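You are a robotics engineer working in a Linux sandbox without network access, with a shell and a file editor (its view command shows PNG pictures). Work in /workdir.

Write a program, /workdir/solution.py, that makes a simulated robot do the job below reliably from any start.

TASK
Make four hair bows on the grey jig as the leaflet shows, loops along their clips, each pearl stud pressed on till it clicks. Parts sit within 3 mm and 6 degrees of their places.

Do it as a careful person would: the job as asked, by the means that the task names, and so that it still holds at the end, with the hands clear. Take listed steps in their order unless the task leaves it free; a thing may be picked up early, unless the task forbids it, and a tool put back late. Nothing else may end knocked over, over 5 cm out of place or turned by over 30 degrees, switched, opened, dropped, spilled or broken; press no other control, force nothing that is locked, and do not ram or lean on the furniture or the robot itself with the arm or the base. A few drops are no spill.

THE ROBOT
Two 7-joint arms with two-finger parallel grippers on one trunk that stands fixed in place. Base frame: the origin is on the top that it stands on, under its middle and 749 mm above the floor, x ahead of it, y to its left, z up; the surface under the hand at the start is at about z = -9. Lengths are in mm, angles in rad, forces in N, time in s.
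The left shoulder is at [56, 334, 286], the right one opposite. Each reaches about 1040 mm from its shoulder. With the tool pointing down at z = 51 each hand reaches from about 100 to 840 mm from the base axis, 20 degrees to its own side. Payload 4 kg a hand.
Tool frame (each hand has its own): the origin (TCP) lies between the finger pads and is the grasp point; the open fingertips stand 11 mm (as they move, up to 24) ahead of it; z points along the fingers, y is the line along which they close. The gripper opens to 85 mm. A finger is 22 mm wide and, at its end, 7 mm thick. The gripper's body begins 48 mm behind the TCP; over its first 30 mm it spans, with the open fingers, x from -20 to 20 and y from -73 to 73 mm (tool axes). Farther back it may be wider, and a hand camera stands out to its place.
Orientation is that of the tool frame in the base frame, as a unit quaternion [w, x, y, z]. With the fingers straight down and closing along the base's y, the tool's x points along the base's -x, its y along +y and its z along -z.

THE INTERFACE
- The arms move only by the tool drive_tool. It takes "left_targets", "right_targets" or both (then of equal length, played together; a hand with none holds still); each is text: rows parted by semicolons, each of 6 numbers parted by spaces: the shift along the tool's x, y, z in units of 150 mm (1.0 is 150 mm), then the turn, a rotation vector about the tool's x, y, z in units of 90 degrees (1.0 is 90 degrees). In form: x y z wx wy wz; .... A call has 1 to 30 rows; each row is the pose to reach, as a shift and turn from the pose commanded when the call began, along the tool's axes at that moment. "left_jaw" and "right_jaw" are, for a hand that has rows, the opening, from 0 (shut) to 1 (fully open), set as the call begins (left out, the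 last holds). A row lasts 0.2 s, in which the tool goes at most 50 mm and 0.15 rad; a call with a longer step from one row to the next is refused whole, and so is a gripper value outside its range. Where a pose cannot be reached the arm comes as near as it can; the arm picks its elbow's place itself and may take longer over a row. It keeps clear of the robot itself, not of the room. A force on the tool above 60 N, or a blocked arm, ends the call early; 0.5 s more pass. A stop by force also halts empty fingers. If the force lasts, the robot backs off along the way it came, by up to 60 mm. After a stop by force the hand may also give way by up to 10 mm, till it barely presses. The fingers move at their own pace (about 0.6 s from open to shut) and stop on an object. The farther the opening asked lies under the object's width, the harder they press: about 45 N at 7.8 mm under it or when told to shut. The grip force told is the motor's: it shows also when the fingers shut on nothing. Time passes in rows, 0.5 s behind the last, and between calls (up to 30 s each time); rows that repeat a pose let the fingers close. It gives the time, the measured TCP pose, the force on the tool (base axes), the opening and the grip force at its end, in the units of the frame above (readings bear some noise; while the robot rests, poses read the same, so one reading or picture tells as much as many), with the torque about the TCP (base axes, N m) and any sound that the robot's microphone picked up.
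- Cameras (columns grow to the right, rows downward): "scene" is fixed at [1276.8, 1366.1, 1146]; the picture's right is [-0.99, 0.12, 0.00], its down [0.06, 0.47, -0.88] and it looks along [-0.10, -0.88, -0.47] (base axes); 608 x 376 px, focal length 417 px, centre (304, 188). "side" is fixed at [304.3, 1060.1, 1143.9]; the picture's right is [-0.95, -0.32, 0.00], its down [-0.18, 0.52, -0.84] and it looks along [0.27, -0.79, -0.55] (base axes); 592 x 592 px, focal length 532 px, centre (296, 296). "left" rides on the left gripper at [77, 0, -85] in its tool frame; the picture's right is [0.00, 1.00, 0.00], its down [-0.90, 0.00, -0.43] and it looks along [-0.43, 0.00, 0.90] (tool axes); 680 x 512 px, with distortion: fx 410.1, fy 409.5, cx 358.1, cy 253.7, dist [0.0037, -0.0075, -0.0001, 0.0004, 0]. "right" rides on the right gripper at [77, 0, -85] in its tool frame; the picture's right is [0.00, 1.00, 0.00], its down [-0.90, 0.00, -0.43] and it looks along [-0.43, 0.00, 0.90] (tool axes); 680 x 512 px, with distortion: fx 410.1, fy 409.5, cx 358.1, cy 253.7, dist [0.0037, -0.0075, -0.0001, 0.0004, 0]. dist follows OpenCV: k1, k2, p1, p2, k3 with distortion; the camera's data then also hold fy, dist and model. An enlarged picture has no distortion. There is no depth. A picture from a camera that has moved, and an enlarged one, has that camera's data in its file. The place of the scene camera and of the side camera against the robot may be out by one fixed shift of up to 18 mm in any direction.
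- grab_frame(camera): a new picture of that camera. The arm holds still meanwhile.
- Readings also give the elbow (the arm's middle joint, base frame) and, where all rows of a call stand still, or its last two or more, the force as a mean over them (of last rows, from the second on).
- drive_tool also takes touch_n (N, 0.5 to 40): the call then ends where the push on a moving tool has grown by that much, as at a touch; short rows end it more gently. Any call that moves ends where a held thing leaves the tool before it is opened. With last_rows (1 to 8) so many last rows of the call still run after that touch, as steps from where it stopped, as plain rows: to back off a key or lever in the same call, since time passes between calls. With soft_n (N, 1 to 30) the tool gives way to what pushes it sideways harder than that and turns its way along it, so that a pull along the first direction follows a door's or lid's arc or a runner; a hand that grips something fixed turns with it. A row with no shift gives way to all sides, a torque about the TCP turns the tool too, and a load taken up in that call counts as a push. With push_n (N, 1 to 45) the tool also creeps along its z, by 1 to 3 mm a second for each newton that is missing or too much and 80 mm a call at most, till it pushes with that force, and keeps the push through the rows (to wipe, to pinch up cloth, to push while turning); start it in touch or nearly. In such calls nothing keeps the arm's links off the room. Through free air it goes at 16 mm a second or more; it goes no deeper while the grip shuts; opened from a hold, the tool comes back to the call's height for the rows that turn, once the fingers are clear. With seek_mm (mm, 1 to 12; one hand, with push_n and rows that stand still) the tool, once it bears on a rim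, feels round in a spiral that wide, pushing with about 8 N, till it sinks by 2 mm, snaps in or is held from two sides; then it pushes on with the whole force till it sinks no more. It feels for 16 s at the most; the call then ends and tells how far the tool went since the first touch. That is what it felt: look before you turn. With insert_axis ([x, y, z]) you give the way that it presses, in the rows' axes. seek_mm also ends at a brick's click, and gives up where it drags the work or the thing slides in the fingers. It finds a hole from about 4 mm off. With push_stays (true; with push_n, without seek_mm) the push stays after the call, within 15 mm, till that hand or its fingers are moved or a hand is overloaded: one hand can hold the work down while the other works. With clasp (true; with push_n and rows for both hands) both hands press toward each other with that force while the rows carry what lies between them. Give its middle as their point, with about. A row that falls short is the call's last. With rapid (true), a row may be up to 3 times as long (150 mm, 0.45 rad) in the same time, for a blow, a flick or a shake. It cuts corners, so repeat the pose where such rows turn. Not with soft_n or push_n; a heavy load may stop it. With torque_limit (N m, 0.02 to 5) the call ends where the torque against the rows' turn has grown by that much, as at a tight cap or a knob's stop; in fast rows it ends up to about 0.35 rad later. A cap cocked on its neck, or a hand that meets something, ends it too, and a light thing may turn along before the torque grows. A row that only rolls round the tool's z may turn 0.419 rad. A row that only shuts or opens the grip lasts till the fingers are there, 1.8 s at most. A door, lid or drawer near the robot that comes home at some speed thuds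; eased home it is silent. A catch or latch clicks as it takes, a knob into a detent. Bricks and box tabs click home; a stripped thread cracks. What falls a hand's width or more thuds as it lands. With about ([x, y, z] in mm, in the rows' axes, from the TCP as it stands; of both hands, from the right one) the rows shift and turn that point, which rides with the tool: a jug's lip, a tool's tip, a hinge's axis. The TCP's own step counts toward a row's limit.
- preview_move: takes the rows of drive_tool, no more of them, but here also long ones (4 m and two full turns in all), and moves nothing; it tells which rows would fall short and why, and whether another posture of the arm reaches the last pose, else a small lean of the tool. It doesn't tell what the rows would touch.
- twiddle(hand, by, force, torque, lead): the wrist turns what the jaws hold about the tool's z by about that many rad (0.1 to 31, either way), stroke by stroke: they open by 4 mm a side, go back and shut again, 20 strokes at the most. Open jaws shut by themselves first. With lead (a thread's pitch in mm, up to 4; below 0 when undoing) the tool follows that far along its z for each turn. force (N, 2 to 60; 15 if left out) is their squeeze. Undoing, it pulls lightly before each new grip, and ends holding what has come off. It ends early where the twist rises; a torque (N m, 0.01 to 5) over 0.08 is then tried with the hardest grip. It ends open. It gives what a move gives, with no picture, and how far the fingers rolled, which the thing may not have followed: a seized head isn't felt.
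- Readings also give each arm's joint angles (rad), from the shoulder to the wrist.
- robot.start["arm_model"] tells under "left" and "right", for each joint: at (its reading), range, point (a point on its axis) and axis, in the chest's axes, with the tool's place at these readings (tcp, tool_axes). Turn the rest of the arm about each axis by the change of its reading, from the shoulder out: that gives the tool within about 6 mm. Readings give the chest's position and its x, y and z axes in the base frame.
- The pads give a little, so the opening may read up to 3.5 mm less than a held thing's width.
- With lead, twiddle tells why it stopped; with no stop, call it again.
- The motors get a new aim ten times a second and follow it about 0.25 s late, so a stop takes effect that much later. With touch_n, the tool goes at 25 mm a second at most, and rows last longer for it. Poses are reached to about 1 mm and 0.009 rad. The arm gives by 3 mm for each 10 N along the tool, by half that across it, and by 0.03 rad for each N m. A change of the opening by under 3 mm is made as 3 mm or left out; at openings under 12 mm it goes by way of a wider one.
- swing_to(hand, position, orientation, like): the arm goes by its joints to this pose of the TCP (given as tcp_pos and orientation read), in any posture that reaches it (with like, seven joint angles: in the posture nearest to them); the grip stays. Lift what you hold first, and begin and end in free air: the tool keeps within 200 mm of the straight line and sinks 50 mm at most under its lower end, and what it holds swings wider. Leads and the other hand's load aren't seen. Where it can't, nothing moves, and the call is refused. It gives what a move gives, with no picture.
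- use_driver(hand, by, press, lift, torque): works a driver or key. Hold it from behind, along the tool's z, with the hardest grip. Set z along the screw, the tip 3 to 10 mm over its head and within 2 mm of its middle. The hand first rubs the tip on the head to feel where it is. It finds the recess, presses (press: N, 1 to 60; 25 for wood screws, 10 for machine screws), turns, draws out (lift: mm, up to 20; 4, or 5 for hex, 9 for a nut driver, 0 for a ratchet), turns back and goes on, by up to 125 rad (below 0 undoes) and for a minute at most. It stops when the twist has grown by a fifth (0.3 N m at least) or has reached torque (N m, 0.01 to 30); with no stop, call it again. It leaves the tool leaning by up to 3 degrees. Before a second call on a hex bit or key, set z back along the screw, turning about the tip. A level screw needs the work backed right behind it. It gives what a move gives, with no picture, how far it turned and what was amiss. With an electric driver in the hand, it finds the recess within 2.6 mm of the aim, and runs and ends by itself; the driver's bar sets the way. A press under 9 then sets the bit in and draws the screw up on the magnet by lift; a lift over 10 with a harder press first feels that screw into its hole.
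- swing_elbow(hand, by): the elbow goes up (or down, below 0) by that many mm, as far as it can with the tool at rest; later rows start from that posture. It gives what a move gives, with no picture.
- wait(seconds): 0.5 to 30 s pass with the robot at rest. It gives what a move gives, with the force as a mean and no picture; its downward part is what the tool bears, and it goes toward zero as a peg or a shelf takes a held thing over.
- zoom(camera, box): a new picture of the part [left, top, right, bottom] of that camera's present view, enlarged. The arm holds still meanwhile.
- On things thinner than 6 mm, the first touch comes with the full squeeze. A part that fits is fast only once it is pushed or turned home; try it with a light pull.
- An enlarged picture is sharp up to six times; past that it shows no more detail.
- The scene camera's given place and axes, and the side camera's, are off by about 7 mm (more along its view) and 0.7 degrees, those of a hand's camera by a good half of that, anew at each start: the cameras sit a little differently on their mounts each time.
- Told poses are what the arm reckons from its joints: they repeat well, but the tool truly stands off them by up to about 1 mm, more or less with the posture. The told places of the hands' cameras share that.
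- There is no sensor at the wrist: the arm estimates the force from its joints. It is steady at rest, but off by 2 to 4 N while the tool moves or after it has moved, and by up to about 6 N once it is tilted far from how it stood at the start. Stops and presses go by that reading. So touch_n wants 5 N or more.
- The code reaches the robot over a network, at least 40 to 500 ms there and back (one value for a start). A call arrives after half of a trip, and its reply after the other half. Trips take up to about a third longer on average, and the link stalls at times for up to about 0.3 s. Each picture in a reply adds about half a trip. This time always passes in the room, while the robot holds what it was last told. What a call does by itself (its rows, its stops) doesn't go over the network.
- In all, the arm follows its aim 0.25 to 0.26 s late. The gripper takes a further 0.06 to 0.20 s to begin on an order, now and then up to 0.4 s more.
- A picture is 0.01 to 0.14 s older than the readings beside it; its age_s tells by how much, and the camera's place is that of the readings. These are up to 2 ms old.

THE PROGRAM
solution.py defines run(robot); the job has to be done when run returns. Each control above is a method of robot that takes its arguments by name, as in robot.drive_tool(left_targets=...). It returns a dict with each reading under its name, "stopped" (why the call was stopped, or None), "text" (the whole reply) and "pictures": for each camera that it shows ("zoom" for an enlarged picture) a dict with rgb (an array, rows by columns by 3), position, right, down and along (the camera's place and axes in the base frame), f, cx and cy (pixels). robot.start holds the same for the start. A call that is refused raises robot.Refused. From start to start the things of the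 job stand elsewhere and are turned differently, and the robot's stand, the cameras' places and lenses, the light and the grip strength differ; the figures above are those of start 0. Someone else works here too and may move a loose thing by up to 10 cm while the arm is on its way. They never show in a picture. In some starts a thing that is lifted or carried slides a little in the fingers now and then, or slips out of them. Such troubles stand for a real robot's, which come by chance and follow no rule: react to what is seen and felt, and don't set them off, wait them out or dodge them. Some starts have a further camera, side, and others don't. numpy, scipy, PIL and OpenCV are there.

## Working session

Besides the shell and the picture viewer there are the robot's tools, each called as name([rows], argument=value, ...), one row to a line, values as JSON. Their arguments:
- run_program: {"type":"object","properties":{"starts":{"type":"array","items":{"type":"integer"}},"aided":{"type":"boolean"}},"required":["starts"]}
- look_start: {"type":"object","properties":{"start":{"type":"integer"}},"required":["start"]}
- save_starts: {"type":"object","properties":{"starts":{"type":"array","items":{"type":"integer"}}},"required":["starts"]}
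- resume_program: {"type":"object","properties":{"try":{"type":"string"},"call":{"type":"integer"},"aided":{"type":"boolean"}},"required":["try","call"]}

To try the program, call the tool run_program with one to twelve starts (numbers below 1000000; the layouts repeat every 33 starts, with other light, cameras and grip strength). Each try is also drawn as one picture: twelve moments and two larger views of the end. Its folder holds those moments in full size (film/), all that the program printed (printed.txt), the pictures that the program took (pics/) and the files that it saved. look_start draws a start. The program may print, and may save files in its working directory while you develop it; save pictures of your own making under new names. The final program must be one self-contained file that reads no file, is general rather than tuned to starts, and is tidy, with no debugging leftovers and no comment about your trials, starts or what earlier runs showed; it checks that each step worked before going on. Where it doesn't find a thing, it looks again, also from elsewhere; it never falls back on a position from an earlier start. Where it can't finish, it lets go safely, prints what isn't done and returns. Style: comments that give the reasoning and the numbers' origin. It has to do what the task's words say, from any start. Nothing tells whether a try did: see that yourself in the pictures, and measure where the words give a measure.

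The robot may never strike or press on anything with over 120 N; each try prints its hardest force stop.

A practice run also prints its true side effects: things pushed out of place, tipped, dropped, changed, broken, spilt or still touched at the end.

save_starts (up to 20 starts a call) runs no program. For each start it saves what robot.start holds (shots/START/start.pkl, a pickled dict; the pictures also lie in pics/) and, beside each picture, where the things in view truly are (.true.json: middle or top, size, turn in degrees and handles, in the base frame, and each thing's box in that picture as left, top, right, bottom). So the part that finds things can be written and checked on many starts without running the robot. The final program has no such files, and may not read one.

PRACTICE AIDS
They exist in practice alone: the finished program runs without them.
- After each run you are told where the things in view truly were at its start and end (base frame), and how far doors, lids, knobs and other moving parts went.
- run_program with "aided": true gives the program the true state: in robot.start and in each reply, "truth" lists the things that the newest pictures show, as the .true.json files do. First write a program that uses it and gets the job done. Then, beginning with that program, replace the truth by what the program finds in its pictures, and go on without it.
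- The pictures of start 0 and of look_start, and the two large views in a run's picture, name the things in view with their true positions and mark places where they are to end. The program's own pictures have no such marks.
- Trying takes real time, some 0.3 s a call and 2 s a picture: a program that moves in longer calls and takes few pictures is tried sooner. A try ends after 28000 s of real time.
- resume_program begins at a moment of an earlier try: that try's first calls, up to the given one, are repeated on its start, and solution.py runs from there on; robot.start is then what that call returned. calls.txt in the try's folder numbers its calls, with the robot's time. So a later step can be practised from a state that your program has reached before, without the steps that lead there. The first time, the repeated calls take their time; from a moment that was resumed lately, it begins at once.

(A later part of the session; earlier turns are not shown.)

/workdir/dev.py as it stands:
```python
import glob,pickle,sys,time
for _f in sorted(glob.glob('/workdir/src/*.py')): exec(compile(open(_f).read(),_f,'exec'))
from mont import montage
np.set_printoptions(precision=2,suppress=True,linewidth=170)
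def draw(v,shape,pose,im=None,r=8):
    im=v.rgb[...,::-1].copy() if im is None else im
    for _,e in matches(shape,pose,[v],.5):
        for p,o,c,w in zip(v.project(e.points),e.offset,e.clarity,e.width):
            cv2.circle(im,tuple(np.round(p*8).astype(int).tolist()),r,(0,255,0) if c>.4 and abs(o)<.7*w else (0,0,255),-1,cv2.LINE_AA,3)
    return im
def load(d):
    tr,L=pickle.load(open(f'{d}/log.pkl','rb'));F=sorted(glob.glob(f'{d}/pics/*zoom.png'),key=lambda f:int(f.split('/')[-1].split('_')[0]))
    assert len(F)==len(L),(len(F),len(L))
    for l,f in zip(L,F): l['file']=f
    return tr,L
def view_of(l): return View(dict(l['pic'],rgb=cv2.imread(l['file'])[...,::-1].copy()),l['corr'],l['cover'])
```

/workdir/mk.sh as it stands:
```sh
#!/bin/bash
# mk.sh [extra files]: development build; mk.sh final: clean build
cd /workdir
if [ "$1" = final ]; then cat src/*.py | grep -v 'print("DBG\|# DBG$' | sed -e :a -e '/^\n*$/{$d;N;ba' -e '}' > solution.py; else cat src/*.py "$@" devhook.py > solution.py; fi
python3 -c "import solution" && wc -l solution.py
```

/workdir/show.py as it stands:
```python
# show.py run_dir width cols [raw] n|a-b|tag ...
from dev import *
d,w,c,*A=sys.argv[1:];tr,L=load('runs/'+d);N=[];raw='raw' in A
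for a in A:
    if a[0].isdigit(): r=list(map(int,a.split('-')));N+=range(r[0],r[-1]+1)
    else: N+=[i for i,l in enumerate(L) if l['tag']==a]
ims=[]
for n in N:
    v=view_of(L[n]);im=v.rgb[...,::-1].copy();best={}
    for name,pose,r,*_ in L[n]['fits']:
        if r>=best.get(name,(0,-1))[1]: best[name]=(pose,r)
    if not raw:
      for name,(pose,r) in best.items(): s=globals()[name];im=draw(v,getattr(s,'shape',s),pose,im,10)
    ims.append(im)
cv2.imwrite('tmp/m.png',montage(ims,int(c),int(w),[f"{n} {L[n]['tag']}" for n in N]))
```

```bash
cd /workdir && cat src/i_maker.py
```

```text
# ----------------------------------------------------------------------------
# Taking parts and setting them down
# ----------------------------------------------------------------------------

class Hand:
    """Takes one part at a time, and knows how it sits in the fingers."""

    def __init__(self, scout, planner):
        self.scout, self.planner = scout, planner
        self.pilot, self.arm = scout.pilot, scout.arm
        self.source = None   # the tool's pose where it took its load

    def reach_for(self, part, goal):
        """Brings the open fingers down round the part, after a last look at it. Gives its width there."""
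        arm, pilot, shape = self.arm, self.pilot, part.kind.shape
        for tool, width, opening in itertools.islice(self.planner.grasps(part, goal), 40):
            if pilot.hover(tool) and arm.can_follow([tool]):
                break
        else:
            raise Trouble("the arm can't get at it")
        print("DBG grasp", origin(tool), round(heading_and_lean(tool)[0] / DEG), heading_and_lean(tool)[1][:2] / DEG, opening, origin(inverse(tool) @ part.pose))
        self.planner.used.append((tool, opening))
        arm.set_jaw(opening)
        self.descend(pilot.lifted(tool, apply(part.pose, shape.corners)[:, 2].max() + 6 - pilot.table))
        view = arm.picture(part.middle, shape.radius + 8)
        view.cover += self.scout.cover(part.middle, but=part)
        score, pose = best_fit(shape, [part.pose], [view], (2, 2, 0.1, 0.002, 0.002, 0.02), 1.5)
        print("DBG above", origin(pose) - origin(part.pose), round(score, 2))
        if score < 0.35 or length(origin(pose) - origin(part.pose)) > 2.5:
            self.scout.doubt(part)
            raise Trouble("it isn't under the fingers")
        self.descend(tool)
        return width

    def descend(self, tool):
        if self.arm.feel(tool) > 2.5:
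            raise Trouble("the hand touched something on its way down")

    def pick(self, part, goal):
        arm, width = self.arm, self.reach_for(part, goal)
        held = inverse(arm.pose) @ part.pose
        arm.set_jaw(width - part.kind.squeeze)
        print("DBG shut", arm.opening, arm.robot.last["right_grasp_force"], origin(held))
        if not arm.holds_something() or arm.opening > width + 3:
            arm.set_jaw(max(arm.opening, width) + 9)
            self.scout.doubt(part)
            raise Trouble("the fingers didn't close on its middle")
        if not goal.rough:   # the pads have centred the part and laid its axis flat against them
            held = moved(held, turn=turn_between(held[:3, 2], unit(held[:3, 2] * (1, 0, 1))))
            held[1, 3] = 0
        self.scout.forget(part)
        self.pilot.load, self.source = replace(part, pose=held), arm.aim

    def check_load(self):
        """Measures how the part sits in the fingers now, as it may have slid down."""
        arm, load = self.arm, self.pilot.load
        if not arm.holds_something():
            raise Trouble("it has slipped out of the fingers")
        shape = load.kind.shape
        if load.kind in LOOPS:   # they are soft
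            shape = shape.narrowed(min(1, arm.opening / load.kind.width))
        view = arm.picture(apply(arm.pose, load.middle), shape.radius + 12)
        guess, axes = arm.pose @ load.pose, tool_pose(UP, bearing(arm.pose[:, 1]) - 90 * DEG)[:3, :3]
        guesses = [moved(guess, -slide * UP) for slide in (0, -2, 2, 4, 7)]
        spread = (0.1, 0.3, 2, 0.002, 0.005, 0.05)
        score, pose = best_fit(shape, guesses, [view], spread, 1.5, axes)
        print("DBG load", difference(inverse(arm.pose) @ pose, load.pose) / (1, 1, 1, DEG, DEG, DEG), round(score, 2), arm.opening, T(Thing(load.kind, pose), arm.pose))
        if score < 0.35:
            raise Trouble("it doesn't sit in the fingers as it should")
        # Its size in the picture tells where it is along the line of sight about as well as the grip did.
        guesses = [moved(pose, far * unit(origin(pose) - view.eye)) for far in (0, -2, 2, -4, 4)]
        _, seen = best_fit(shape, guesses, [view], (1, *spread[1:]), 1.5, axes)
        pose = moved(pose, (origin(seen) - origin(pose)) / 2)
        load.pose = inverse(arm.pose) @ pose

    def setting(self, goal):
        """The tool's pose that would set the load at the goal."""
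        tool = self.planner.setting(self.pilot.load, self.pilot.load.pose, self.arm.opening, goal)
        if tool is None:
            raise Trouble("there is no room for the hand at its place")
        return tool

    def line_up(self, goal, tool):
        """Hovers over the goal and corrects the tool's pose for how the load sits now."""
        if not self.pilot.hover(tool):
            raise Trouble("the arm can't bring it to its place")
        if not goal.rough:
            self.check_load()
        tools = [pose @ inverse(self.pilot.load.pose) for pose in goal.poses]
        return min(tools, key=lambda other: length(difference(other, tool)[3:]))

    def set_down(self, goal):
        self.arm.feel(moved(self.line_up(goal, self.setting(goal)), -UP))
        self.release()

    def put_back(self):
        """Lowers the load where it came from, till it touches, and lets go."""
        if not self.pilot.hover(self.source):
            self.source = moved(self.arm.aim, UP * (self.pilot.table - self.pilot.lowest(self.arm.aim)))
        self.arm.feel(moved(self.source, -UP))
        self.release()

    def release(self):
        """Opens the fingers and lifts them clear. Gives the part, where it should now be."""
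        arm, load = self.arm, self.pilot.load
        part = replace(load, pose=arm.pose @ load.pose)
        arm.set_jaw(max(arm.opening, load.kind.width) + 9)
        self.pilot.load = None
        self.pilot.things.append(part)
        self.pilot.rise()
        return part


# ----------------------------------------------------------------------------
# Making the bows
# ----------------------------------------------------------------------------

SETBACKS = 14   # after so many with one part, its bow is given up
ROUNDS = 100    # sixteen parts and four presses take twenty if all goes well


@dataclass(eq=False)
class Bow:
    number: int
    site: np.ndarray   # the middle of its nest's floor; later the point there under the post's tip
    parts: list
    setbacks: int = 0
    clicked: bool = False

    @property
    def step(self):
        """The number of the part that is next; a stud counts as on only once it has clicked."""
        return min(len(self.parts), len(STEPS) - (not self.clicked))

    def goal_for(self, kind):
        return Goal(likes_of(kind, self.site @ frame(kind.seat * UP)), list(self.parts))

    def misfit(self, part):
        """The shift and turn that would take the part to its place."""
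        return min((difference(pose, part.pose) for pose in self.goal_for(part.kind).poses),
                   key=lambda way: length(way[3:]))

    def bears(self, part):
        """Whether the part is in its place. Till it is pressed, a stud wobbles 2 mm higher."""
        off, slack = self.misfit(part), 1.6 if part.kind is STUD and not self.clicked else 1
        return length(off[:2]) < 2.5 and abs(off[2]) < 3 * slack and length(off[3:5]) < 6 * DEG * slack


class Maker:
    """Takes the parts to the jig one by one, and sees to it that each sits right."""

    def __init__(self, arm):
        self.arm, self.pilot = arm, Pilot(arm)
        self.scout, self.planner = Scout(self.pilot), Planner(self.pilot)
        self.hand = Hand(self.scout, self.planner)
        self.bows = []
        self.colours = {}

    def prepare(self, turn):
        """Finds the jig, the leaflet and the parts. Another turn (in degrees) gives other views."""
        scout = self.scout
        with self.noting("Raising the arm"):
            self.pilot.take_off()
        scout.find_jig(turn)
        self.colours = scout.read_leaflet(scout.find_leaflet(turn), scout.calibrate(turn))
        print("DBG leaflet", {k.name: np.array(c).tolist() for k, c in self.colours.items()})
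        level = frame(origin(scout.jig.pose), bearing(scout.jig.pose[:, 0]) * UP)
        self.bows = [Bow(number, level @ frame(nest), []) for number, nest in enumerate(NESTS)]
        scout.survey(STEPS, scout.jig.middle)

    def choose(self, kind, bow):
        """The nearest loose part that may go on the bow: any clip or stud, but the loop of its colour."""
        self.scout.survey([kind], origin(self.arm.pose))
        parts = self.scout.known(kind)
        if parts and kind in LOOPS:
            # Print and ribbon differ in hue, so the best whole pairing counts.
            # With a loop missing, it is trusted only where it is also about the nearest.
            unlike = colour_distances([part.colour for part in parts], self.colours[kind])
            print("DBG colours", np.sort([sum(unlike[k, n] for n, k in enumerate(p)) for p in itertools.permutations(range(len(parts)), 4)])[:2].round(3))
            parts = [parts[k] for k, number in zip(*linear_sum_assignment(unlike)) if number == bow.number
                     and (not self.scout.lacks(kind) or unlike[k, number] < unlike[k].min() + 0.03)]
        parts = [part for part in parts if not part.mounted]
        if not parts:
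            bow.setbacks += SETBACKS // 4   # the whole bench has been searched
            self.scout.doubts.clear()
            raise Trouble("no such part is in sight")
        return min(parts, key=lambda part: length(part.middle - origin(bow.site)) + 150 * part.tries)

    def locate_site(self, bow, tool):
        """Measures the nest or the post afresh, past the fingers and their load on either side."""
        arm, load, views = self.arm, self.pilot.load, []
        for aside in (36, -36):
            if self.pilot.fly(tool @ frame((0, aside, 0))):
                views.append(arm.picture(origin(bow.site) + UP * (25 if bow.parts else 0), 42))
                views[-1].cover += load.kind.shape.solids_at(arm.pose @ load.pose)
        level = (3, 3, 0.01, 1e-4, 1e-4, 1e-4)   # its height is known better than these views tell it
        shifts = np.r_[[(0, 0, 0)], ring(2, 0, 6)]
        if bow.parts:
            top = bow.parts[-1]
            guesses = [moved(top.pose, shift) for shift in shifts]
            score, pose = best_fit(top.kind.shape, guesses, views, (*level[:5], 0.1), 1.5, piece=0)
            site = moved(bow.site, (origin(pose) - origin(bow.site)) * (1, 1, 0))
            for view in views:
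                view.cover += self.scout.cover(origin(site), but=bow.parts[0])
            clear, post = best_fit(POST, [site], views, level, 1)
            print("DBG post", origin(post) - origin(site), round(clear, 2))
            site = post if clear > 0.4 else site
        else:
            for view in views:
                view.cover += self.scout.cover(origin(bow.site))
            nest = frame(NESTS[bow.number])
            guesses = [moved(bow.site @ inverse(nest), shift) for shift in shifts]
            score, pose = best_fit(JIG.shape, guesses, views, level, 1.5)
            site = pose @ nest
        print("DBG site", bow.number, origin(site) - origin(bow.site), round(score, 2))
        if score < 0.35:
            raise Trouble("its place on the jig doesn't look as it should")
        bow.site = moved(bow.site, origin(site) - origin(bow.site))

    def insert(self, bow):
        """Brings the load into the nest or onto the post, by sight, and down it by touch."""
        kind = self.pilot.load.kind
        travel = (POST_HEIGHT if bow.parts else NEST_HEIGHT) - kind.seat
        # The play is 0.5 mm a side, and the nest's chamfer or the post's tip adds 1 mm.
        # If the part lands on a rim, it is lifted and tried about that far to each side.
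        nudges = ring(1.5, 0, 6)
        for some in (nudges[:0], nudges[::3], nudges[[1, 4, 2, 5]]):
            tool = self.hand.setting(bow.goal_for(kind))
            self.locate_site(bow, tool)
            tool = self.hand.line_up(bow.goal_for(kind), tool)
            for nudge in np.r_[[(0, 0, 0)], some]:
                aim = moved(tool, apply(frame(turn=UP * (bearing(tool[:, 1]) + 90 * DEG)), nudge))
                self.pilot.glide(moved(aim, UP * (travel + 4)))
                self.arm.feel(moved(aim, -1.5 * UP))
                print("DBG down", nudge[:2], difference(self.arm.pose, aim)[:3], self.arm.force, self.arm.opening)
                if self.arm.pose[2, 3] - aim[2, 3] < 0.55 * travel:
                    return
                self.pilot.glide(moved(aim, UP * (travel + 4)))
        raise Trouble("it doesn't go down in its place")

    def inspect(self, part, bow):
        """Looks whether the part is down in its place, and once more from the side if it seems not."""
        for turn in (0, 70):
            seen = self.scout.measure(part, self.pilot.gazing(part.middle, -UP, turn * DEG))
            print("DBG misfit", bow.misfit(part) / (1, 1, 1, DEG, DEG, DEG))
            if seen and bow.bears(part):
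                off = bow.misfit(part)   # what it rests on tells its height and tilt better
                part.pose = moved(part.pose, off[2] * UP, off[3:] * (1, 1, 0))
                return True
        return False

    def mount(self, kind, bow):
        """Fetches the part, sets it in its place and checks it there."""
        print("DBG ====", kind.name, bow.number)
        part, goal = self.choose(kind, bow), bow.goal_for(kind)
        part.tries += 1
        tool, _, opening = next(self.planner.grasps(part, goal), (self.pilot.gazing(part.middle, -UP), 0, 25))
        self.arm.set_jaw(opening)
        if not self.scout.measure(part, tool):
            self.scout.doubt(part)
            raise Trouble("it isn't where it was seen")
        if not bow.bears(part):
            if not any(self.planner.grasps(part, goal)):
                stop = self.planner.stopover(part, goal)
                print("DBG stopover", origin(stop.poses[0]), stop.poses[0][:3, 2], stop.drop, stop.rough)
                self.hand.pick(part, stop)
                self.hand.set_down(stop)
                return
            self.hand.pick(part, goal)
            self.arm.clicks = 0
            self.insert(bow)
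            part = self.hand.release()
            bow.clicked = kind is STUD and self.arm.clicks > 0
        if not self.inspect(part, bow):
            raise Trouble("it doesn't sit in its place")
        part.mounted, bow.setbacks = True, 0
        bow.parts.append(part)
        self.straighten(bow, 2.5 * DEG)

    def most_askew(self, bow):
        """Measures how the bow's loops are turned. Gives the worst one, and the turn that it lacks."""
        middle, loops = bow.parts[1].middle, bow.parts[1:3]
        view = self.pilot.look(middle, self.pilot.gazing(middle, -UP), 190, LARGE.shape.radius + 8)
        fingers = view.cover
        for loop in loops[::-1]:
            view.cover = fingers + self.scout.cover(middle, but=loop)
            guesses = [moved(loop.pose, turn=turn * DEG * UP) for turn in (-3, 3, *range(0, 180, 6))]
            score, loop.pose = best_fit(loop.kind.shape, guesses, [view], (1, 1, 0.01, 1e-4, 1e-4, 0.1), 2)
            print("DBG yaw", loop.kind.name, np.round([bow.misfit(loop)[5] / DEG, score], 2), T(loop))
            if score < 0.35:
                raise Trouble(f"the {loop.kind.name} can't be made out on the post")
        return max(((loop, bow.misfit(loop)[5]) for loop in loops), key=lambda entry: abs(entry[1]))

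    def straighten(self, bow, limit):
        """A loop turns freely on the post. It is turned back if it is off by more than the limit."""
        for _ in range(5) if len(bow.parts) > 1 else ():
            loop, turn = self.most_askew(bow)
            if abs(turn) < limit:
                return
            self.hand.reach_for(loop, bow.goal_for(loop.kind))
            self.arm.set_jaw(loop.kind.width - 2)
            self.pilot.glide(moved(self.arm.aim, turn=turn * UP))
            self.arm.set_jaw(loop.kind.width + 9)
            self.pilot.rise()

    def press(self, bow):
        """Presses on the pearl with the shut fingertips, a little harder each time, till the click is heard."""
        arm, stud = self.arm, bow.parts[-1]
        on_top = tool_pose((STUD.shape.corners[:, 2].max() + fingertip(0)) * UP, 0)
        tool = self.planner.setting(stud, inverse(on_top), 0, bow.goal_for(STUD))
        arm.set_jaw(0)
        if tool is None or not self.pilot.hover(tool):
            raise Trouble("the hand can't come over it")
        arm.clicks, shift = 0, np.zeros(3)
        if arm.feel(moved(tool, -UP)) > 7:
            raise Trouble("it stands too high to be on the post")
        print("DBG touch", origin(arm.pose) - origin(tool))
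        for _ in range(24):
            # Push fits take up to about 42 N, the reading may be 4 N out, and the arm stops at 60.
            if arm.clicks or length(arm.force) > 53 or arm.pose[2, 3] < tool[2, 3] - 5:
                break
            # The arm gives by 1.5 mm for 3 to 5 N. It gives sideways too, which would tip the clip.
            step = (origin(tool) - origin(arm.pose)) * (1, 1, 0) - 1.5 * UP
            shift += step
            if arm.follow([moved(arm.aim, step)] * 2):
                break
            print("DBG push", shift, origin(arm.pose) - origin(tool), arm.force, arm.opening)
        arm.follow(line_to(moved(arm.aim, -shift), arm.aim, 3))
        bow.clicked = arm.clicks > 0
        self.pilot.rise()
        if not bow.clicked:
            raise Trouble("it doesn't click")
        if not self.inspect(stud, bow):
            raise Trouble("it has clicked, but the bow doesn't sit right")
        self.straighten(bow, 3.5 * DEG)

    def free_hand(self):
        """Puts back what the hand still holds, lifts it clear and opens it."""
        if self.pilot.load and self.arm.holds_something():
            self.hand.put_back()
        self.pilot.load = None
        self.pilot.rise()
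        self.arm.set_jaw(OPEN)

    def recover(self, bow):
        """Frees the hand, and looks at how things lie wherever something went wrong."""
        spots = []
        for _ in range(3):
            spots.append(np.r_[origin(self.arm.pose)[:2], self.pilot.table + BOARD_FLOOR])
            self.arm.picture(spots[-1], WHOLE)   # DBG
            with self.noting("Freeing the hand"):
                self.free_hand()
                break
        for spot in spots:
            self.scout.scan(spot)
        if bow.setbacks > 1:
            self.follow_jig()
            if bow.parts and not bow.clicked and not self.is_covered(bow) and not self.inspect(bow.parts[-1], bow):
                bow.parts.pop().mounted = False

    def is_covered(self, bow):
        """Whether a part that is still to go on may be lying on the bow and hiding it."""
        kind = STEPS[bow.step]
        near = [part for part in self.scout.known(kind) if length((part.middle - origin(bow.site))[:2]) < 50]
        return kind is not bow.parts[-1].kind and (self.scout.lacks(kind) or bool(near))

    def follow_jig(self):
        """The jig is loose. If it has been moved, all that is on it has gone along."""
        jig = self.scout.jig
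        view = self.pilot.look(jig.middle, self.pilot.gazing(jig.middle, -UP), 400, WHOLE)
        found = self.scout.spot_large(JIG, view, origin(jig.pose), 130, 0.4) or jig
        change = min((pose @ inverse(jig.pose) for pose in likes_of(JIG, found.pose)),
                     key=lambda other: length(turn_of(other)))
        print("DBG jig", difference(change @ jig.pose, jig.pose))
        if max(length(difference(change @ bow.site, bow.site)[:3]) for bow in self.bows) > 2.5:
            for thing in [jig] + [part for bow in self.bows for part in bow.parts]:
                thing.pose = change @ thing.pose
            for bow in self.bows:
                bow.site = change @ bow.site

    @contextlib.contextmanager
    def noting(self, what):
        try:
            yield
        except (Trouble, self.arm.robot.Refused) as trouble:
            print(f"{what}: {trouble}")

    def work(self):
        """Does each step of the leaflet on all four bows before the next."""
        for _ in range(ROUNDS):
            bows = [bow for bow in self.bows if bow.step < len(STEPS) and bow.setbacks < SETBACKS]
            if not bows:
                return
            # A bow that keeps failing waits for the others, which may clear the way for it.
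            bow = min(bows, key=lambda bow: (bow.step, bow.setbacks // 4, -len(bow.parts), -bow.setbacks))
            bow.setbacks += 1
            with self.noting(f"The {STEPS[bow.step].name} for bow {bow.number + 1}"):
                if len(bow.parts) < len(STEPS):
                    self.mount(STEPS[bow.step], bow)
                else:
                    self.press(bow)
                continue
            with self.noting("Looking things over"):
                self.recover(bow)

    def finish(self):
        """Takes the hand well clear, looks at all the bows from there, and tells what isn't done."""
        undone = [f"bow {bow.number + 1} from its {STEPS[bow.step].name} on"
                  for bow in self.bows if bow.step < len(STEPS)] if self.bows else ["all four bows"]
        with self.noting("Taking the hand away"):
            self.free_hand()
            if self.bows:
                middle = self.scout.jig.middle
                view = self.pilot.look(middle, self.pilot.gazing(middle, -UP), 360, 135)
                undone += [f"bow {bow.number + 1}, which has left its place" for bow in self.bows
                           if bow.step == len(STEPS) and self.scout.is_gone(bow.parts[-1], view)]
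        print(f"Not done: {'; '.join(undone)}." if undone else "All four bows are made.")


def run(robot):
    maker, idle = Maker(Arm(robot, "right")), Arm(robot, "left")
    with maker.noting("Parking the left arm"):   # the right one reaches all things, and needs the room
        idle.swing(tool_pose(idle.shoulder + 400 * towards(60 * DEG) + 80 * UP, -120 * DEG))
    for turn in (0, 20, -20):
        with maker.noting("Looking round"):
            maker.prepare(turn)
            break
    maker.work()
    maker.finish()
```

```bash
cd /workdir && ./mk.sh && cp -r src old/src_019 && cat tr.sh lg.sh
```

```text
1924 solution.py
#!/bin/bash
# tr.sh run: troubles per start, counted, with the first time
for d in /workdir/runs/$1_start*; do echo "== $(basename $d) $(tail -1 $d/log.txt | cut -c1-24)"; grep -E "^ *[0-9.]+ #-?[0-9]+ [A-Z]" $d/log.txt | sed -E 's/stopped in row [0-9]+ \(right hand\): //; s/; the commanded.*//' | awk '{t=$1" "$2; $1="";$2=""; if(!($0 in c)){o[n++]=$0; f[$0]=t}; c[$0]++} END{for(i=0;i<n;i++) print f[o[i]], "x" c[o[i]], substr(o[i],3,95)}' | head -${2:-8}; done
#!/bin/bash
# lg.sh run_start t0 t1 [exclude regex]
awk -v a=${2:-0} -v b=${3:-99999} '$1+0>=a && $1+0<=b' /workdir/runs/$1/log.txt | grep -Ev "!! preview| cand | colours |${4:-zzzz}" | cut -c1-${W:-150}
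```

run_program(starts=[15,17,19,40,47,0], aided=true)

```text
start 15: the program ran to its end; ended at 988 s after 888 calls; force stops 0; side effects: none; picture: runs/020_start15/film.png
truly, at the start (base frame, mm): bow jig middle [498.0, 30.0, 5.0], turned 41.0 degrees; bow clip middle [614.0, -447.0, 15.0], turned 30.0 degrees; large ribbon loop middle [689.0, -127.0, 8.0], turned 148.0 degrees; small ribbon loop middle [233.0, 168.0, 7.0], turned 29.0 degrees; bow clip middle [763.0, -234.0, 23.0], turned 152.0 degrees; large ribbon loop middle [717.0, -76.0, 8.0], turned 150.0 degrees; small ribbon loop middle [263.0, 76.0, 7.0], turned 142.0 degrees; bow clip middle [791.0, -184.0, 23.0], turned 150.0 degrees; large ribbon loop middle [639.0, -356.0, 0.0], turned 176.0 degrees; small ribbon loop middle [317.0, 104.0, 7.0], turned -140.0 degrees; bow clip middle [786.0, -117.0, 23.0], turned 97.0 degrees; large ribbon loop middle [661.0, -177.0, 8.0], turned 154.0 degrees; small ribbon loop middle [358.0, 209.0, 7.0], turned -131.0 degrees; pearl stud middle [331.0, 235.0, 10.0], turned 59.0 degrees; pearl stud middle [449.0, 224.0, 2.0], turned 60.0 degrees; bow leaflet middle [287.0, -205.0, 127.0], turned 136.0 degrees
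truly, at the end (base frame, mm): bow jig middle [499.0, 30.0, 5.0], turned 41.0 degrees; bow clip middle [430.0, 20.0, 31.0], turned 41.0 degrees; large ribbon loop middle [481.0, -36.0, 28.0], turned -139.0 degrees; small ribbon loop middle [480.0, -36.0, 38.0], turned 42.0 degrees; bow clip middle [480.0, -36.0, 31.0], turned -139.0 degrees; large ribbon loop middle [567.0, 39.0, 28.0], turned -138.0 degrees; small ribbon loop middle [568.0, 40.0, 38.0], turned 41.0 degrees; bow clip middle [567.0, 40.0, 31.0], turned -139.0 degrees; large ribbon loop middle [430.0, 20.0, 28.0], turned -139.0 degrees; small ribbon loop middle [430.0, 20.0, 38.0], turned -139.0 degrees; bow clip middle [517.0, 98.0, 31.0], turned -139.0 degrees; large ribbon loop middle [517.0, 98.0, 28.0], turned -138.0 degrees; small ribbon loop middle [517.0, 98.0, 38.0], turned -138.0 degrees; pearl stud middle [567.0, 40.0, 51.0], turned 40.0 degrees; pearl stud middle [517.0, 98.0, 51.0], turned 42.0 degrees; pearl stud middle [480.0, -36.0, 51.0], turned -121.0 degrees
The small loop for bow 2: it isn't under the fingers
All four bows are made.

start 17: the program ran to its end; ended at 1628 s after 1460 calls; force stops 0; side effects: none; picture: runs/020_start17/film.png
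truly, at the start (base frame, mm): bow jig middle [434.0, -36.0, 3.0], turned 138.0 degrees; bow clip middle [669.0, -327.0, 21.0], turned -25.0 degrees; large ribbon loop middle [649.0, -146.0, 6.0], turned 134.0 degrees; small ribbon loop middle [245.0, 129.0, 5.0], turned 142.0 degrees; bow clip middle [706.0, -293.0, 21.0], turned -178.0 degrees; large ribbon loop middle [688.0, -104.0, 6.0], turned 136.0 degrees; small ribbon loop middle [205.0, 86.0, 5.0], turned 139.0 degrees; bow clip middle [734.0, -226.0, 21.0], turned 136.0 degrees; large ribbon loop middle [597.0, -365.0, -2.0], turned 100.0 degrees; small ribbon loop middle [315.0, 314.0, -3.0], turned 152.0 degrees; bow clip middle [801.0, -212.0, 21.0], turned 45.0 degrees; large ribbon loop middle [609.0, -189.0, 6.0], turned 140.0 degrees; small ribbon loop middle [284.0, 171.0, 5.0], turned 133.0 degrees; pearl stud middle [176.0, 141.0, 8.0], turned 84.0 degrees; pearl stud middle [296.0, 248.0, 8.0], turned -158.0 degrees; pearl stud middle [231.0, 189.0, 8.0], turned 54.0 degrees
truly, at the end (base frame, mm): bow jig middle [434.0, -36.0, 3.0], turned 138.0 degrees; bow clip middle [503.0, -46.0, 29.0], turned -42.0 degrees; large ribbon loop middle [502.0, -46.0, 26.0], turned 138.0 degrees; small ribbon loop middle [503.0, -46.0, 36.0], turned -43.0 degrees; bow clip middle [416.0, 32.0, 29.0], turned 138.0 degrees; large ribbon loop middle [416.0, 32.0, 26.0], turned 139.0 degrees; small ribbon loop middle [416.0, 32.0, 36.0], turned -42.0 degrees; bow clip middle [365.0, -25.0, 29.0], turned 138.0 degrees; large ribbon loop middle [451.0, -102.0, 26.0], turned 138.0 degrees; small ribbon loop middle [452.0, -102.0, 36.0], turned 138.0 degrees; bow clip middle [451.0, -102.0, 29.0], turned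 138.0 degrees; large ribbon loop middle [365.0, -26.0, 26.0], turned 137.0 degrees; small ribbon loop middle [365.0, -26.0, 36.0], turned -43.0 degrees; pearl stud middle [365.0, -25.0, 50.0], turned 43.0 degrees; pearl stud middle [416.0, 32.0, 50.0], turned 162.0 degrees; pearl stud middle [451.0, -102.0, 50.0], turned 47.0 degrees
The clip for bow 1: it doesn't sit in the fingers as it should
The clip for bow 1: it isn't under the fingers
The small loop for bow 4: it isn't under the fingers
The stud for bow 3: the arm fell short
Freeing the hand: the arm fell short
All four bows are made.

start 19: the program ran to its end; ended at 1145 s after 935 calls; force stops 0; side effects: none; picture: runs/020_start19/film.png
truly, at the start (base frame, mm): bow jig middle [419.0, 72.0, 4.0], turned -144.0 degrees; bow clip middle [466.0, -297.0, 1.0], turned -62.0 degrees; large ribbon loop middle [567.0, -106.0, 7.0], turned 130.0 degrees; small ribbon loop middle [261.0, 178.0, 7.0], turned 136.0 degrees; bow clip middle [606.0, -231.0, 22.0], turned 134.0 degrees; large ribbon loop middle [609.0, -66.0, 7.0], turned 132.0 degrees; small ribbon loop middle [217.0, 140.0, 7.0], turned 133.0 degrees; bow clip middle [661.0, -198.0, 22.0], turned 48.0 degrees; large ribbon loop middle [483.0, -186.0, 7.0], turned 134.0 degrees; small ribbon loop middle [362.0, 242.0, 7.0], turned -45.0 degrees; bow clip middle [690.0, -151.0, 22.0], turned 130.0 degrees; large ribbon loop middle [525.0, -146.0, 7.0], turned 136.0 degrees; small ribbon loop middle [305.0, 216.0, 7.0], turned 127.0 degrees; pearl stud middle [146.0, 191.0, 9.0], turned 23.0 degrees; pearl stud middle [138.0, 235.0, 9.0], turned -151.0 degrees; pearl stud middle [243.0, 267.0, 9.0], turned -103.0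 degrees
truly, at the end (base frame, mm): bow jig middle [419.0, 72.0, 4.0], turned -144.0 degrees; bow clip middle [350.0, 69.0, 30.0], turned -144.0 degrees; large ribbon loop middle [444.0, 137.0, 27.0], turned -146.0 degrees; small ribbon loop middle [443.0, 137.0, 38.0], turned 34.0 degrees; bow clip middle [395.0, 8.0, 30.0], turned -144.0 degrees; large ribbon loop middle [350.0, 69.0, 27.0], turned -145.0 degrees; small ribbon loop middle [350.0, 69.0, 38.0], turned 37.0 degrees; bow clip middle [488.0, 76.0, 30.0], turned 36.0 degrees; large ribbon loop middle [488.0, 77.0, 27.0], turned -143.0 degrees; small ribbon loop middle [489.0, 77.0, 38.0], turned -144.0 degrees; bow clip middle [443.0, 137.0, 30.0], turned -143.0 degrees; large ribbon loop middle [395.0, 8.0, 27.0], turned -143.0 degrees; small ribbon loop middle [395.0, 8.0, 38.0], turned 37.0 degrees; pearl stud middle [395.0, 8.0, 51.0], turned 30.0 degrees; pearl stud middle [350.0, 69.0, 51.0], turned -144.0 degrees; pearl stud middle [488.0, 76.0, 51.0], turned -126.0 degrees
All four bows are made.

start 40: the program ran to its end; ended at 1839 s after 1334 calls; force stops 0; side effects: none; picture: runs/020_start40/film.png
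truly, at the start (base frame, mm): bow jig middle [437.0, -61.0, 3.0], turned 134.0 degrees; bow clip middle [531.0, -383.0, 13.0], turned -167.0 degrees; large ribbon loop middle [678.0, -193.0, 6.0], turned 130.0 degrees; small ribbon loop middle [268.0, 112.0, 5.0], turned 129.0 degrees; bow clip middle [742.0, -304.0, 21.0], turned 136.0 degrees; large ribbon loop middle [720.0, -154.0, 6.0], turned 132.0 degrees; small ribbon loop middle [241.0, 52.0, 5.0], turned 138.0 degrees; bow clip middle [788.0, -278.0, 21.0], turned 139.0 degrees; large ribbon loop middle [593.0, -273.0, 6.0], turned 134.0 degrees; small ribbon loop middle [362.0, 177.0, 5.0], turned 135.0 degrees; bow clip middle [815.0, -232.0, 21.0], turned -26.0 degrees; large ribbon loop middle [635.0, -233.0, 6.0], turned 136.0 degrees; small ribbon loop middle [173.0, 43.0, -3.0], turned 131.0 degrees; pearl stud middle [316.0, 298.0, 0.0], turned -112.0 degrees; pearl stud middle [289.0, 187.0, 8.0], turned -44.0 degrees; pearl stud middle [263.0, 251.0, 8.0], turned -141.0 degrees
truly, at the end (base frame, mm): bow jig middle [437.0, -61.0, 3.0], turned 134.0 degrees; bow clip middle [369.0, -46.0, 29.0], turned -46.0 degrees; large ribbon loop middle [504.0, -75.0, 26.0], turned 135.0 degrees; small ribbon loop middle [505.0, -76.0, 36.0], turned -47.0 degrees; bow clip middle [423.0, 8.0, 29.0], turned 134.0 degrees; large ribbon loop middle [424.0, 8.0, 26.0], turned 135.0 degrees; small ribbon loop middle [424.0, 8.0, 36.0], turned -46.0 degrees; bow clip middle [450.0, -129.0, 29.0], turned 134.0 degrees; large ribbon loop middle [450.0, -128.0, 26.0], turned 134.0 degrees; small ribbon loop middle [450.0, -128.0, 36.0], turned -45.0 degrees; bow clip middle [504.0, -76.0, 29.0], turned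 -46.0 degrees; large ribbon loop middle [369.0, -46.0, 26.0], turned 134.0 degrees; small ribbon loop middle [173.0, 43.0, -3.0], turned 131.0 degrees; pearl stud middle [316.0, 298.0, 0.0], turned -112.0 degrees; pearl stud middle [423.0, 8.0, 49.0], turned -60.0 degrees; pearl stud middle [450.0, -129.0, 49.0], turned 173.0 degrees
The large loop for bow 2: it isn't under the fingers
The small loop for bow 1: the fingers can't get at it
The small loop for bow 1: the fingers can't get at it
The small loop for bow 1: the fingers can't get at it
Not done: bow 1 from its small loop on.

start 47: the program ran to its end; ended at 981 s after 865 calls; force stops 0; side effects: none; picture: runs/020_start47/film.png
truly, at the start (base frame, mm): bow jig middle [440.0, -14.0, 2.0], turned -146.0 degrees; bow clip middle [583.0, -452.0, 12.0], turned 1.0 degrees; large ribbon loop middle [664.0, -167.0, 5.0], turned 138.0 degrees; small ribbon loop middle [275.0, 116.0, 5.0], turned 141.0 degrees; bow clip middle [699.0, -290.0, 20.0], turned -68.0 degrees; large ribbon loop middle [700.0, -122.0, 5.0], turned 140.0 degrees; small ribbon loop middle [234.0, 74.0, 5.0], turned 138.0 degrees; bow clip middle [745.0, -246.0, 20.0], turned -98.0 degrees; large ribbon loop middle [541.0, -365.0, -3.0], turned 109.0 degrees; small ribbon loop middle [153.0, 158.0, 5.0], turned 46.0 degrees; bow clip middle [802.0, -283.0, 12.0], turned 51.0 degrees; large ribbon loop middle [627.0, -212.0, 5.0], turned 144.0 degrees; small ribbon loop middle [251.0, 263.0, 5.0], turned 10.0 degrees; pearl stud middle [414.0, 227.0, -1.0], turned 146.0 degrees; pearl stud middle [409.0, 182.0, 7.0], turned 1.0 degrees; pearl stud middle [337.0, 233.0, 7.0], turned -178.0 degrees
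truly, at the end (base frame, mm): bow jig middle [440.0, -13.0, 2.0], turned -146.0 degrees; bow clip middle [414.0, -77.0, 28.0], turned 34.0 degrees; large ribbon loop middle [467.0, 52.0, 25.0], turned -146.0 degrees; small ribbon loop middle [468.0, 52.0, 36.0], turned 34.0 degrees; bow clip middle [510.0, -12.0, 28.0], turned 34.0 degrees; large ribbon loop middle [371.0, -13.0, 25.0], turned -147.0 degrees; small ribbon loop middle [372.0, -13.0, 36.0], turned 34.0 degrees; bow clip middle [467.0, 51.0, 28.0], turned -146.0 degrees; large ribbon loop middle [510.0, -11.0, 25.0], turned -146.0 degrees; small ribbon loop middle [510.0, -11.0, 36.0], turned 34.0 degrees; bow clip middle [371.0, -14.0, 28.0], turned 34.0 degrees; large ribbon loop middle [414.0, -76.0, 25.0], turned -147.0 degrees; small ribbon loop middle [414.0, -76.0, 36.0], turned 34.0 degrees; pearl stud middle [510.0, -12.0, 49.0], turned 119.0 degrees; pearl stud middle [467.0, 51.0, 49.0], turned 5.0 degrees; pearl stud middle [414.0, -77.0, 49.0], turned 156.0 degrees
All four bows are made.

start 0: the program ran to its end; ended at 1016 s after 870 calls; force stops 0; side effects: none; picture: runs/020_start0/film.png
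truly, at the start (base frame, mm): bow jig middle [446.0, -50.0, 2.0], turned 137.0 degrees; bow clip middle [553.0, -390.0, 12.0], turned -128.0 degrees; large ribbon loop middle [674.0, -163.0, 5.0], turned 147.0 degrees; small ribbon loop middle [260.0, 95.0, 4.0], turned 134.0 degrees; bow clip middle [719.0, -278.0, 20.0], turned 123.0 degrees; large ribbon loop middle [703.0, -112.0, 5.0], turned 149.0 degrees; small ribbon loop middle [222.0, 63.0, 4.0], turned 135.0 degrees; bow clip middle [776.0, -252.0, 20.0], turned -24.0 degrees; large ribbon loop middle [616.0, -263.0, 5.0], turned 151.0 degrees; small ribbon loop middle [354.0, 174.0, 4.0], turned -60.0 degrees; bow clip middle [754.0, -310.0, 20.0], turned -122.0 degrees; large ribbon loop middle [645.0, -213.0, 5.0], turned 153.0 degrees; small ribbon loop middle [306.0, 143.0, 4.0], turned 129.0 degrees; pearl stud middle [245.0, 182.0, 7.0], turned 168.0 degrees; pearl stud middle [350.0, 292.0, -1.0], turned -150.0 degrees; pearl stud middle [268.0, 262.0, 7.0], turned 157.0 degrees
truly, at the end (base frame, mm): bow jig middle [446.0, -50.0, 2.0], turned 137.0 degrees; bow clip middle [378.0, -38.0, 28.0], turned -44.0 degrees; large ribbon loop middle [515.0, -62.0, 25.0], turned 137.0 degrees; small ribbon loop middle [515.0, -61.0, 35.0], turned -44.0 degrees; bow clip middle [430.0, 18.0, 28.0], turned 137.0 degrees; large ribbon loop middle [430.0, 18.0, 25.0], turned 138.0 degrees; small ribbon loop middle [430.0, 18.0, 35.0], turned -40.0 degrees; bow clip middle [515.0, -62.0, 28.0], turned -44.0 degrees; large ribbon loop middle [462.0, -118.0, 25.0], turned 134.0 degrees; small ribbon loop middle [463.0, -118.0, 35.0], turned 139.0 degrees; bow clip middle [462.0, -118.0, 28.0], turned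 -43.0 degrees; large ribbon loop middle [379.0, -38.0, 25.0], turned 137.0 degrees; small ribbon loop middle [379.0, -37.0, 35.0], turned -43.0 degrees; pearl stud middle [378.0, -38.0, 49.0], turned 124.0 degrees; pearl stud middle [515.0, -62.0, 49.0], turned 167.0 degrees; pearl stud middle [462.0, -118.0, 49.0], turned 102.0 degrees
All four bows are made.
```

```bash
cd /workdir && ./tr.sh 020 && cat t7.py t11.py t3.py
```

```text
== 020_start0 1015.3 #246 cpu 208.6156
1015.3 #246 x1 All four bows are made.
== 020_start15  988.0 #243 cpu 241.2715
593.0 #163 x1 The small loop for bow 2: it isn't under the fingers
988.0 #243 x1 All four bows are made.
== 020_start17 1628.2 #283 cpu 532.8091
183.6 #59 x1 The clip for bow 1: it doesn't sit in the fingers as it should
250.0 #67 x1 The clip for bow 1: it isn't under the fingers
944.8 #196 x1 The small loop for bow 4: it isn't under the fingers
1212.6 #242 x1 The stud for bow 3: the arm fell short
1394.1 #259 x2 The stud for bow 4: the hand touched something on its way down
1395.4 #260 x1 Freeing the hand: the arm fell short
1628.2 #283 x1 All four bows are made.
== 020_start19 1144.3 #232 cpu 201.8921
1144.3 #232 x1 All four bows are made.
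== 020_start40 1838.9 #494 cpu 633.9952
524.7 #137 x1 The large loop for bow 2: it isn't under the fingers
696.1 #172 x14 The small loop for bow 1: the fingers can't get at it
1838.9 #494 x1 Not done: bow 1 from its small loop on.
== 020_start47  981.1 #242 cpu 213.3255
981.1 #242 x1 All four bows are made.
from t3 import *
m=world('015',5)
for c in m.scout.known(CLIP): m.scout.forget(c)
def plan(p):
    t0=time.time();goal=m.bows[3].goal_for(p.kind);g=next(m.planner.grasps(p,goal),None);s=''
    if not g:
        try: goal=m.planner.stopover(p,goal)
        except Trouble as e: print(p.kind.name,p.middle.round(),e,round(time.time()-t0,1));return
        s=('stop',origin(goal.poses[0]).round(),goal.drop,goal.rough);g=next(m.planner.grasps(p,goal),None)
    h,l=heading_and_lean(g[0]);print(p.kind.name,p.middle.round(),round(length((p.middle-m.arm.shoulder)[:2])),round(wrap(h-bearing(p.pose[:,0]))/DEG),round(length(l)/DEG),np.round(g[1:],1),origin(inverse(g[0])@p.pose).round(1),*s,round(time.time()-t0,1))
if __name__=='__main__':
    for p in m.scout.known(LARGE): plan(p)
    for p in m.scout.known(LARGE): m.scout.forget(p)
    z=m.pilot.table+8
    for x in (760,780,800,820):
        plan(Thing(LARGE,frame((x,-160,z),103*DEG*UP)))
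    plan(Thing(SMALL,frame((800,-160,z),103*DEG*UP)))
    plan(Thing(CLIP,moved(rests_of(CLIP,np.array((800,-160,z)))[1],turn=13*DEG*UP)))
    plan(Thing(STUD,moved(rests_of(STUD,np.array((800,-160,z)))[1],turn=13*DEG*UP)))
    J=m.scout.jig.pose
    plan(Thing(SMALL,J@frame((0,93,-16))));plan(Thing(LARGE,J@frame((0,98.5,-16))))
from t3 import *
import t7
def at(run,s,n):
    m=world(run,s);tr,L=load(f'runs/{run}_start{s}');sc=m.scout
    for k in STEPS:
        for p in sc.known(k): sc.forget(p)
    for t in L[n]['truth']:
        for k in STEPS:
            if k.name.split()[0] in t['name'] and 'board' not in t['name']:
                p=moved(frame(turn=(t.get('tilt',0)*DEG,0,0)),turn=t['yaw']*DEG*UP);x=Thing(k,moved(p,t['centre']-apply(p,k.shape.middle)));m.pilot.things.append(x)
                x.mounted=min(length((x.middle-origin(b.site))[:2]) for b in m.bows)<4
    t7.m=m;return m
m=at('018',19,240)
for p in m.scout.known(SMALL):
    if p.middle[1]<80 and not p.mounted: print(tilt_of(p.pose)/DEG);t7.plan(p)
from dev import *
import types
def world(run,s):
    tr,L=load(f'runs/{run}_start{s}')
    arm=Arm(types.SimpleNamespace(start=pickle.load(open(f'shots/{s}/start.pkl','rb'))),'right');m=Maker(arm);P=m.pilot
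    F=sorted([f for l in L[2:] for f in l['fits']],key=lambda f:-f[2])
    for f in F:
        if f[0] in('JIG','BOARD','LEAFLET') and f[2]>.45 and not any(t.kind is globals()[f[0]] and length(origin(t.pose)-origin(f[1]))<200 for t in P.things): P.things.append(Thing(globals()[f[0]],f[1]))
    jig=m.scout.jig=m.scout.known(JIG)[0];P.table=jig.pose[2,3]-16
    for t in tr:
        for k in STEPS:
            if k.name.split()[0] in t['name']:
                p=moved(frame(turn=(t.get('tilt',0)*DEG,0,0)),turn=t['yaw']*DEG*UP);P.things.append(Thing(k,moved(p,t['centre']-apply(p,k.shape.middle))))
    m.bows=[Bow(i,frame(origin(jig.pose),bearing(jig.pose[:,0])*UP)@frame(n),[]) for i,n in enumerate(NESTS)]
    return m
if __name__=='__main__':
  for s in (12,48):
    m=world('010',s);print(s,[t.kind.name for t in m.pilot.things if t.kind not in STEPS])
    if s==12: m.pilot.things.append(Thing(STUD,rests_of(STUD,np.array([420,80,m.pilot.table]))[1]))
    for p in [p for k in STEPS for p in m.scout.known(k)]:
        m.scout.forget(p)
        t0=time.time();goal=m.bows[3].goal_for(p.kind);g=next(m.planner.grasps(p,goal),None)
        if not g:
            goal=m.planner.stopover(p,goal);print('stop',origin(goal.poses[0]),goal.poses[0][:3,2],goal.drop);g=next(m.planner.grasps(p,goal),None)
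        h,l=heading_and_lean(g[0]);print(p.kind.name,p.middle,round(h/DEG),l[:2]/DEG,g[1],origin(inverse(g[0])@p.pose),round(time.time()-t0,1))
```

```bash
cd /workdir && ./lg.sh 020_start40 680 720 | head -20; grep -E " spot (print|board|jig)" runs/020_start40/log.txt | head; python3 - <<'E'
import json,glob
for f in glob.glob('shots/40/pics/*true.json'):
    for t in json.load(open(f)):
        if 'board' in t['name'] or 'leaf' in t['name'] or 'tray' in t['name']: print(f[-20:],t)
E
python3 show.py 020_start40 500 3 168-173
```

```text
 685.6 #169 measure large loop 2 [ 450.07 -128.01   20.68] [28.77  0.35  0.71] T[ 0.  -0.  -0.2] yaw -0.4 tilt 0
 685.6 #169 misfit [-0.97 -0.94 -0.07 -0.22  0.27  0.51]
 688.1 #170 yaw large loop [0.47 0.85] T[-0.1  0.1 -0.3] yaw -0.4 tilt 0
 688.1 #170 ==== small loop 0
 696.1 #172 measure small loop 2 [173.45  43.36  -8.52] [-0.43  0.83  0.84] T[ 0.5  0.4 -0.3] yaw 0.4 tilt 0
 696.1 #172 flat 0.82 T[0.6 0.5 0.1] yaw 0.4 tilt 0
 696.1 #172 The small loop for bow 1: the fingers can't get at it
  20.2 #0 spot jig 0.75 [441.31 -59.12  12.3 ]
  24.3 #1 spot print 0.77 [ 345.03 -185.08   -1.18]
  54.9 #9 spot print 0.78 [ 339.79 -186.31   -5.62]
  68.7 #12 spot board 0.0 0.0
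  79.5 #16 spot board 0.0 0.0
  91.0 #22 spot board 0.0 0.0
 104.4 #30 spot board 0.0 0.0
 119.0 #36 spot board 0.51 [270.13 145.75  -8.08]
 133.5 #47 spot board 0.0 0.0
 144.3 #51 spot board 0.0 0.0Traceback (most recent call last):
  File "<stdin>", line 4, in <module>
TypeError: string indices must be integers, not 'str'
```

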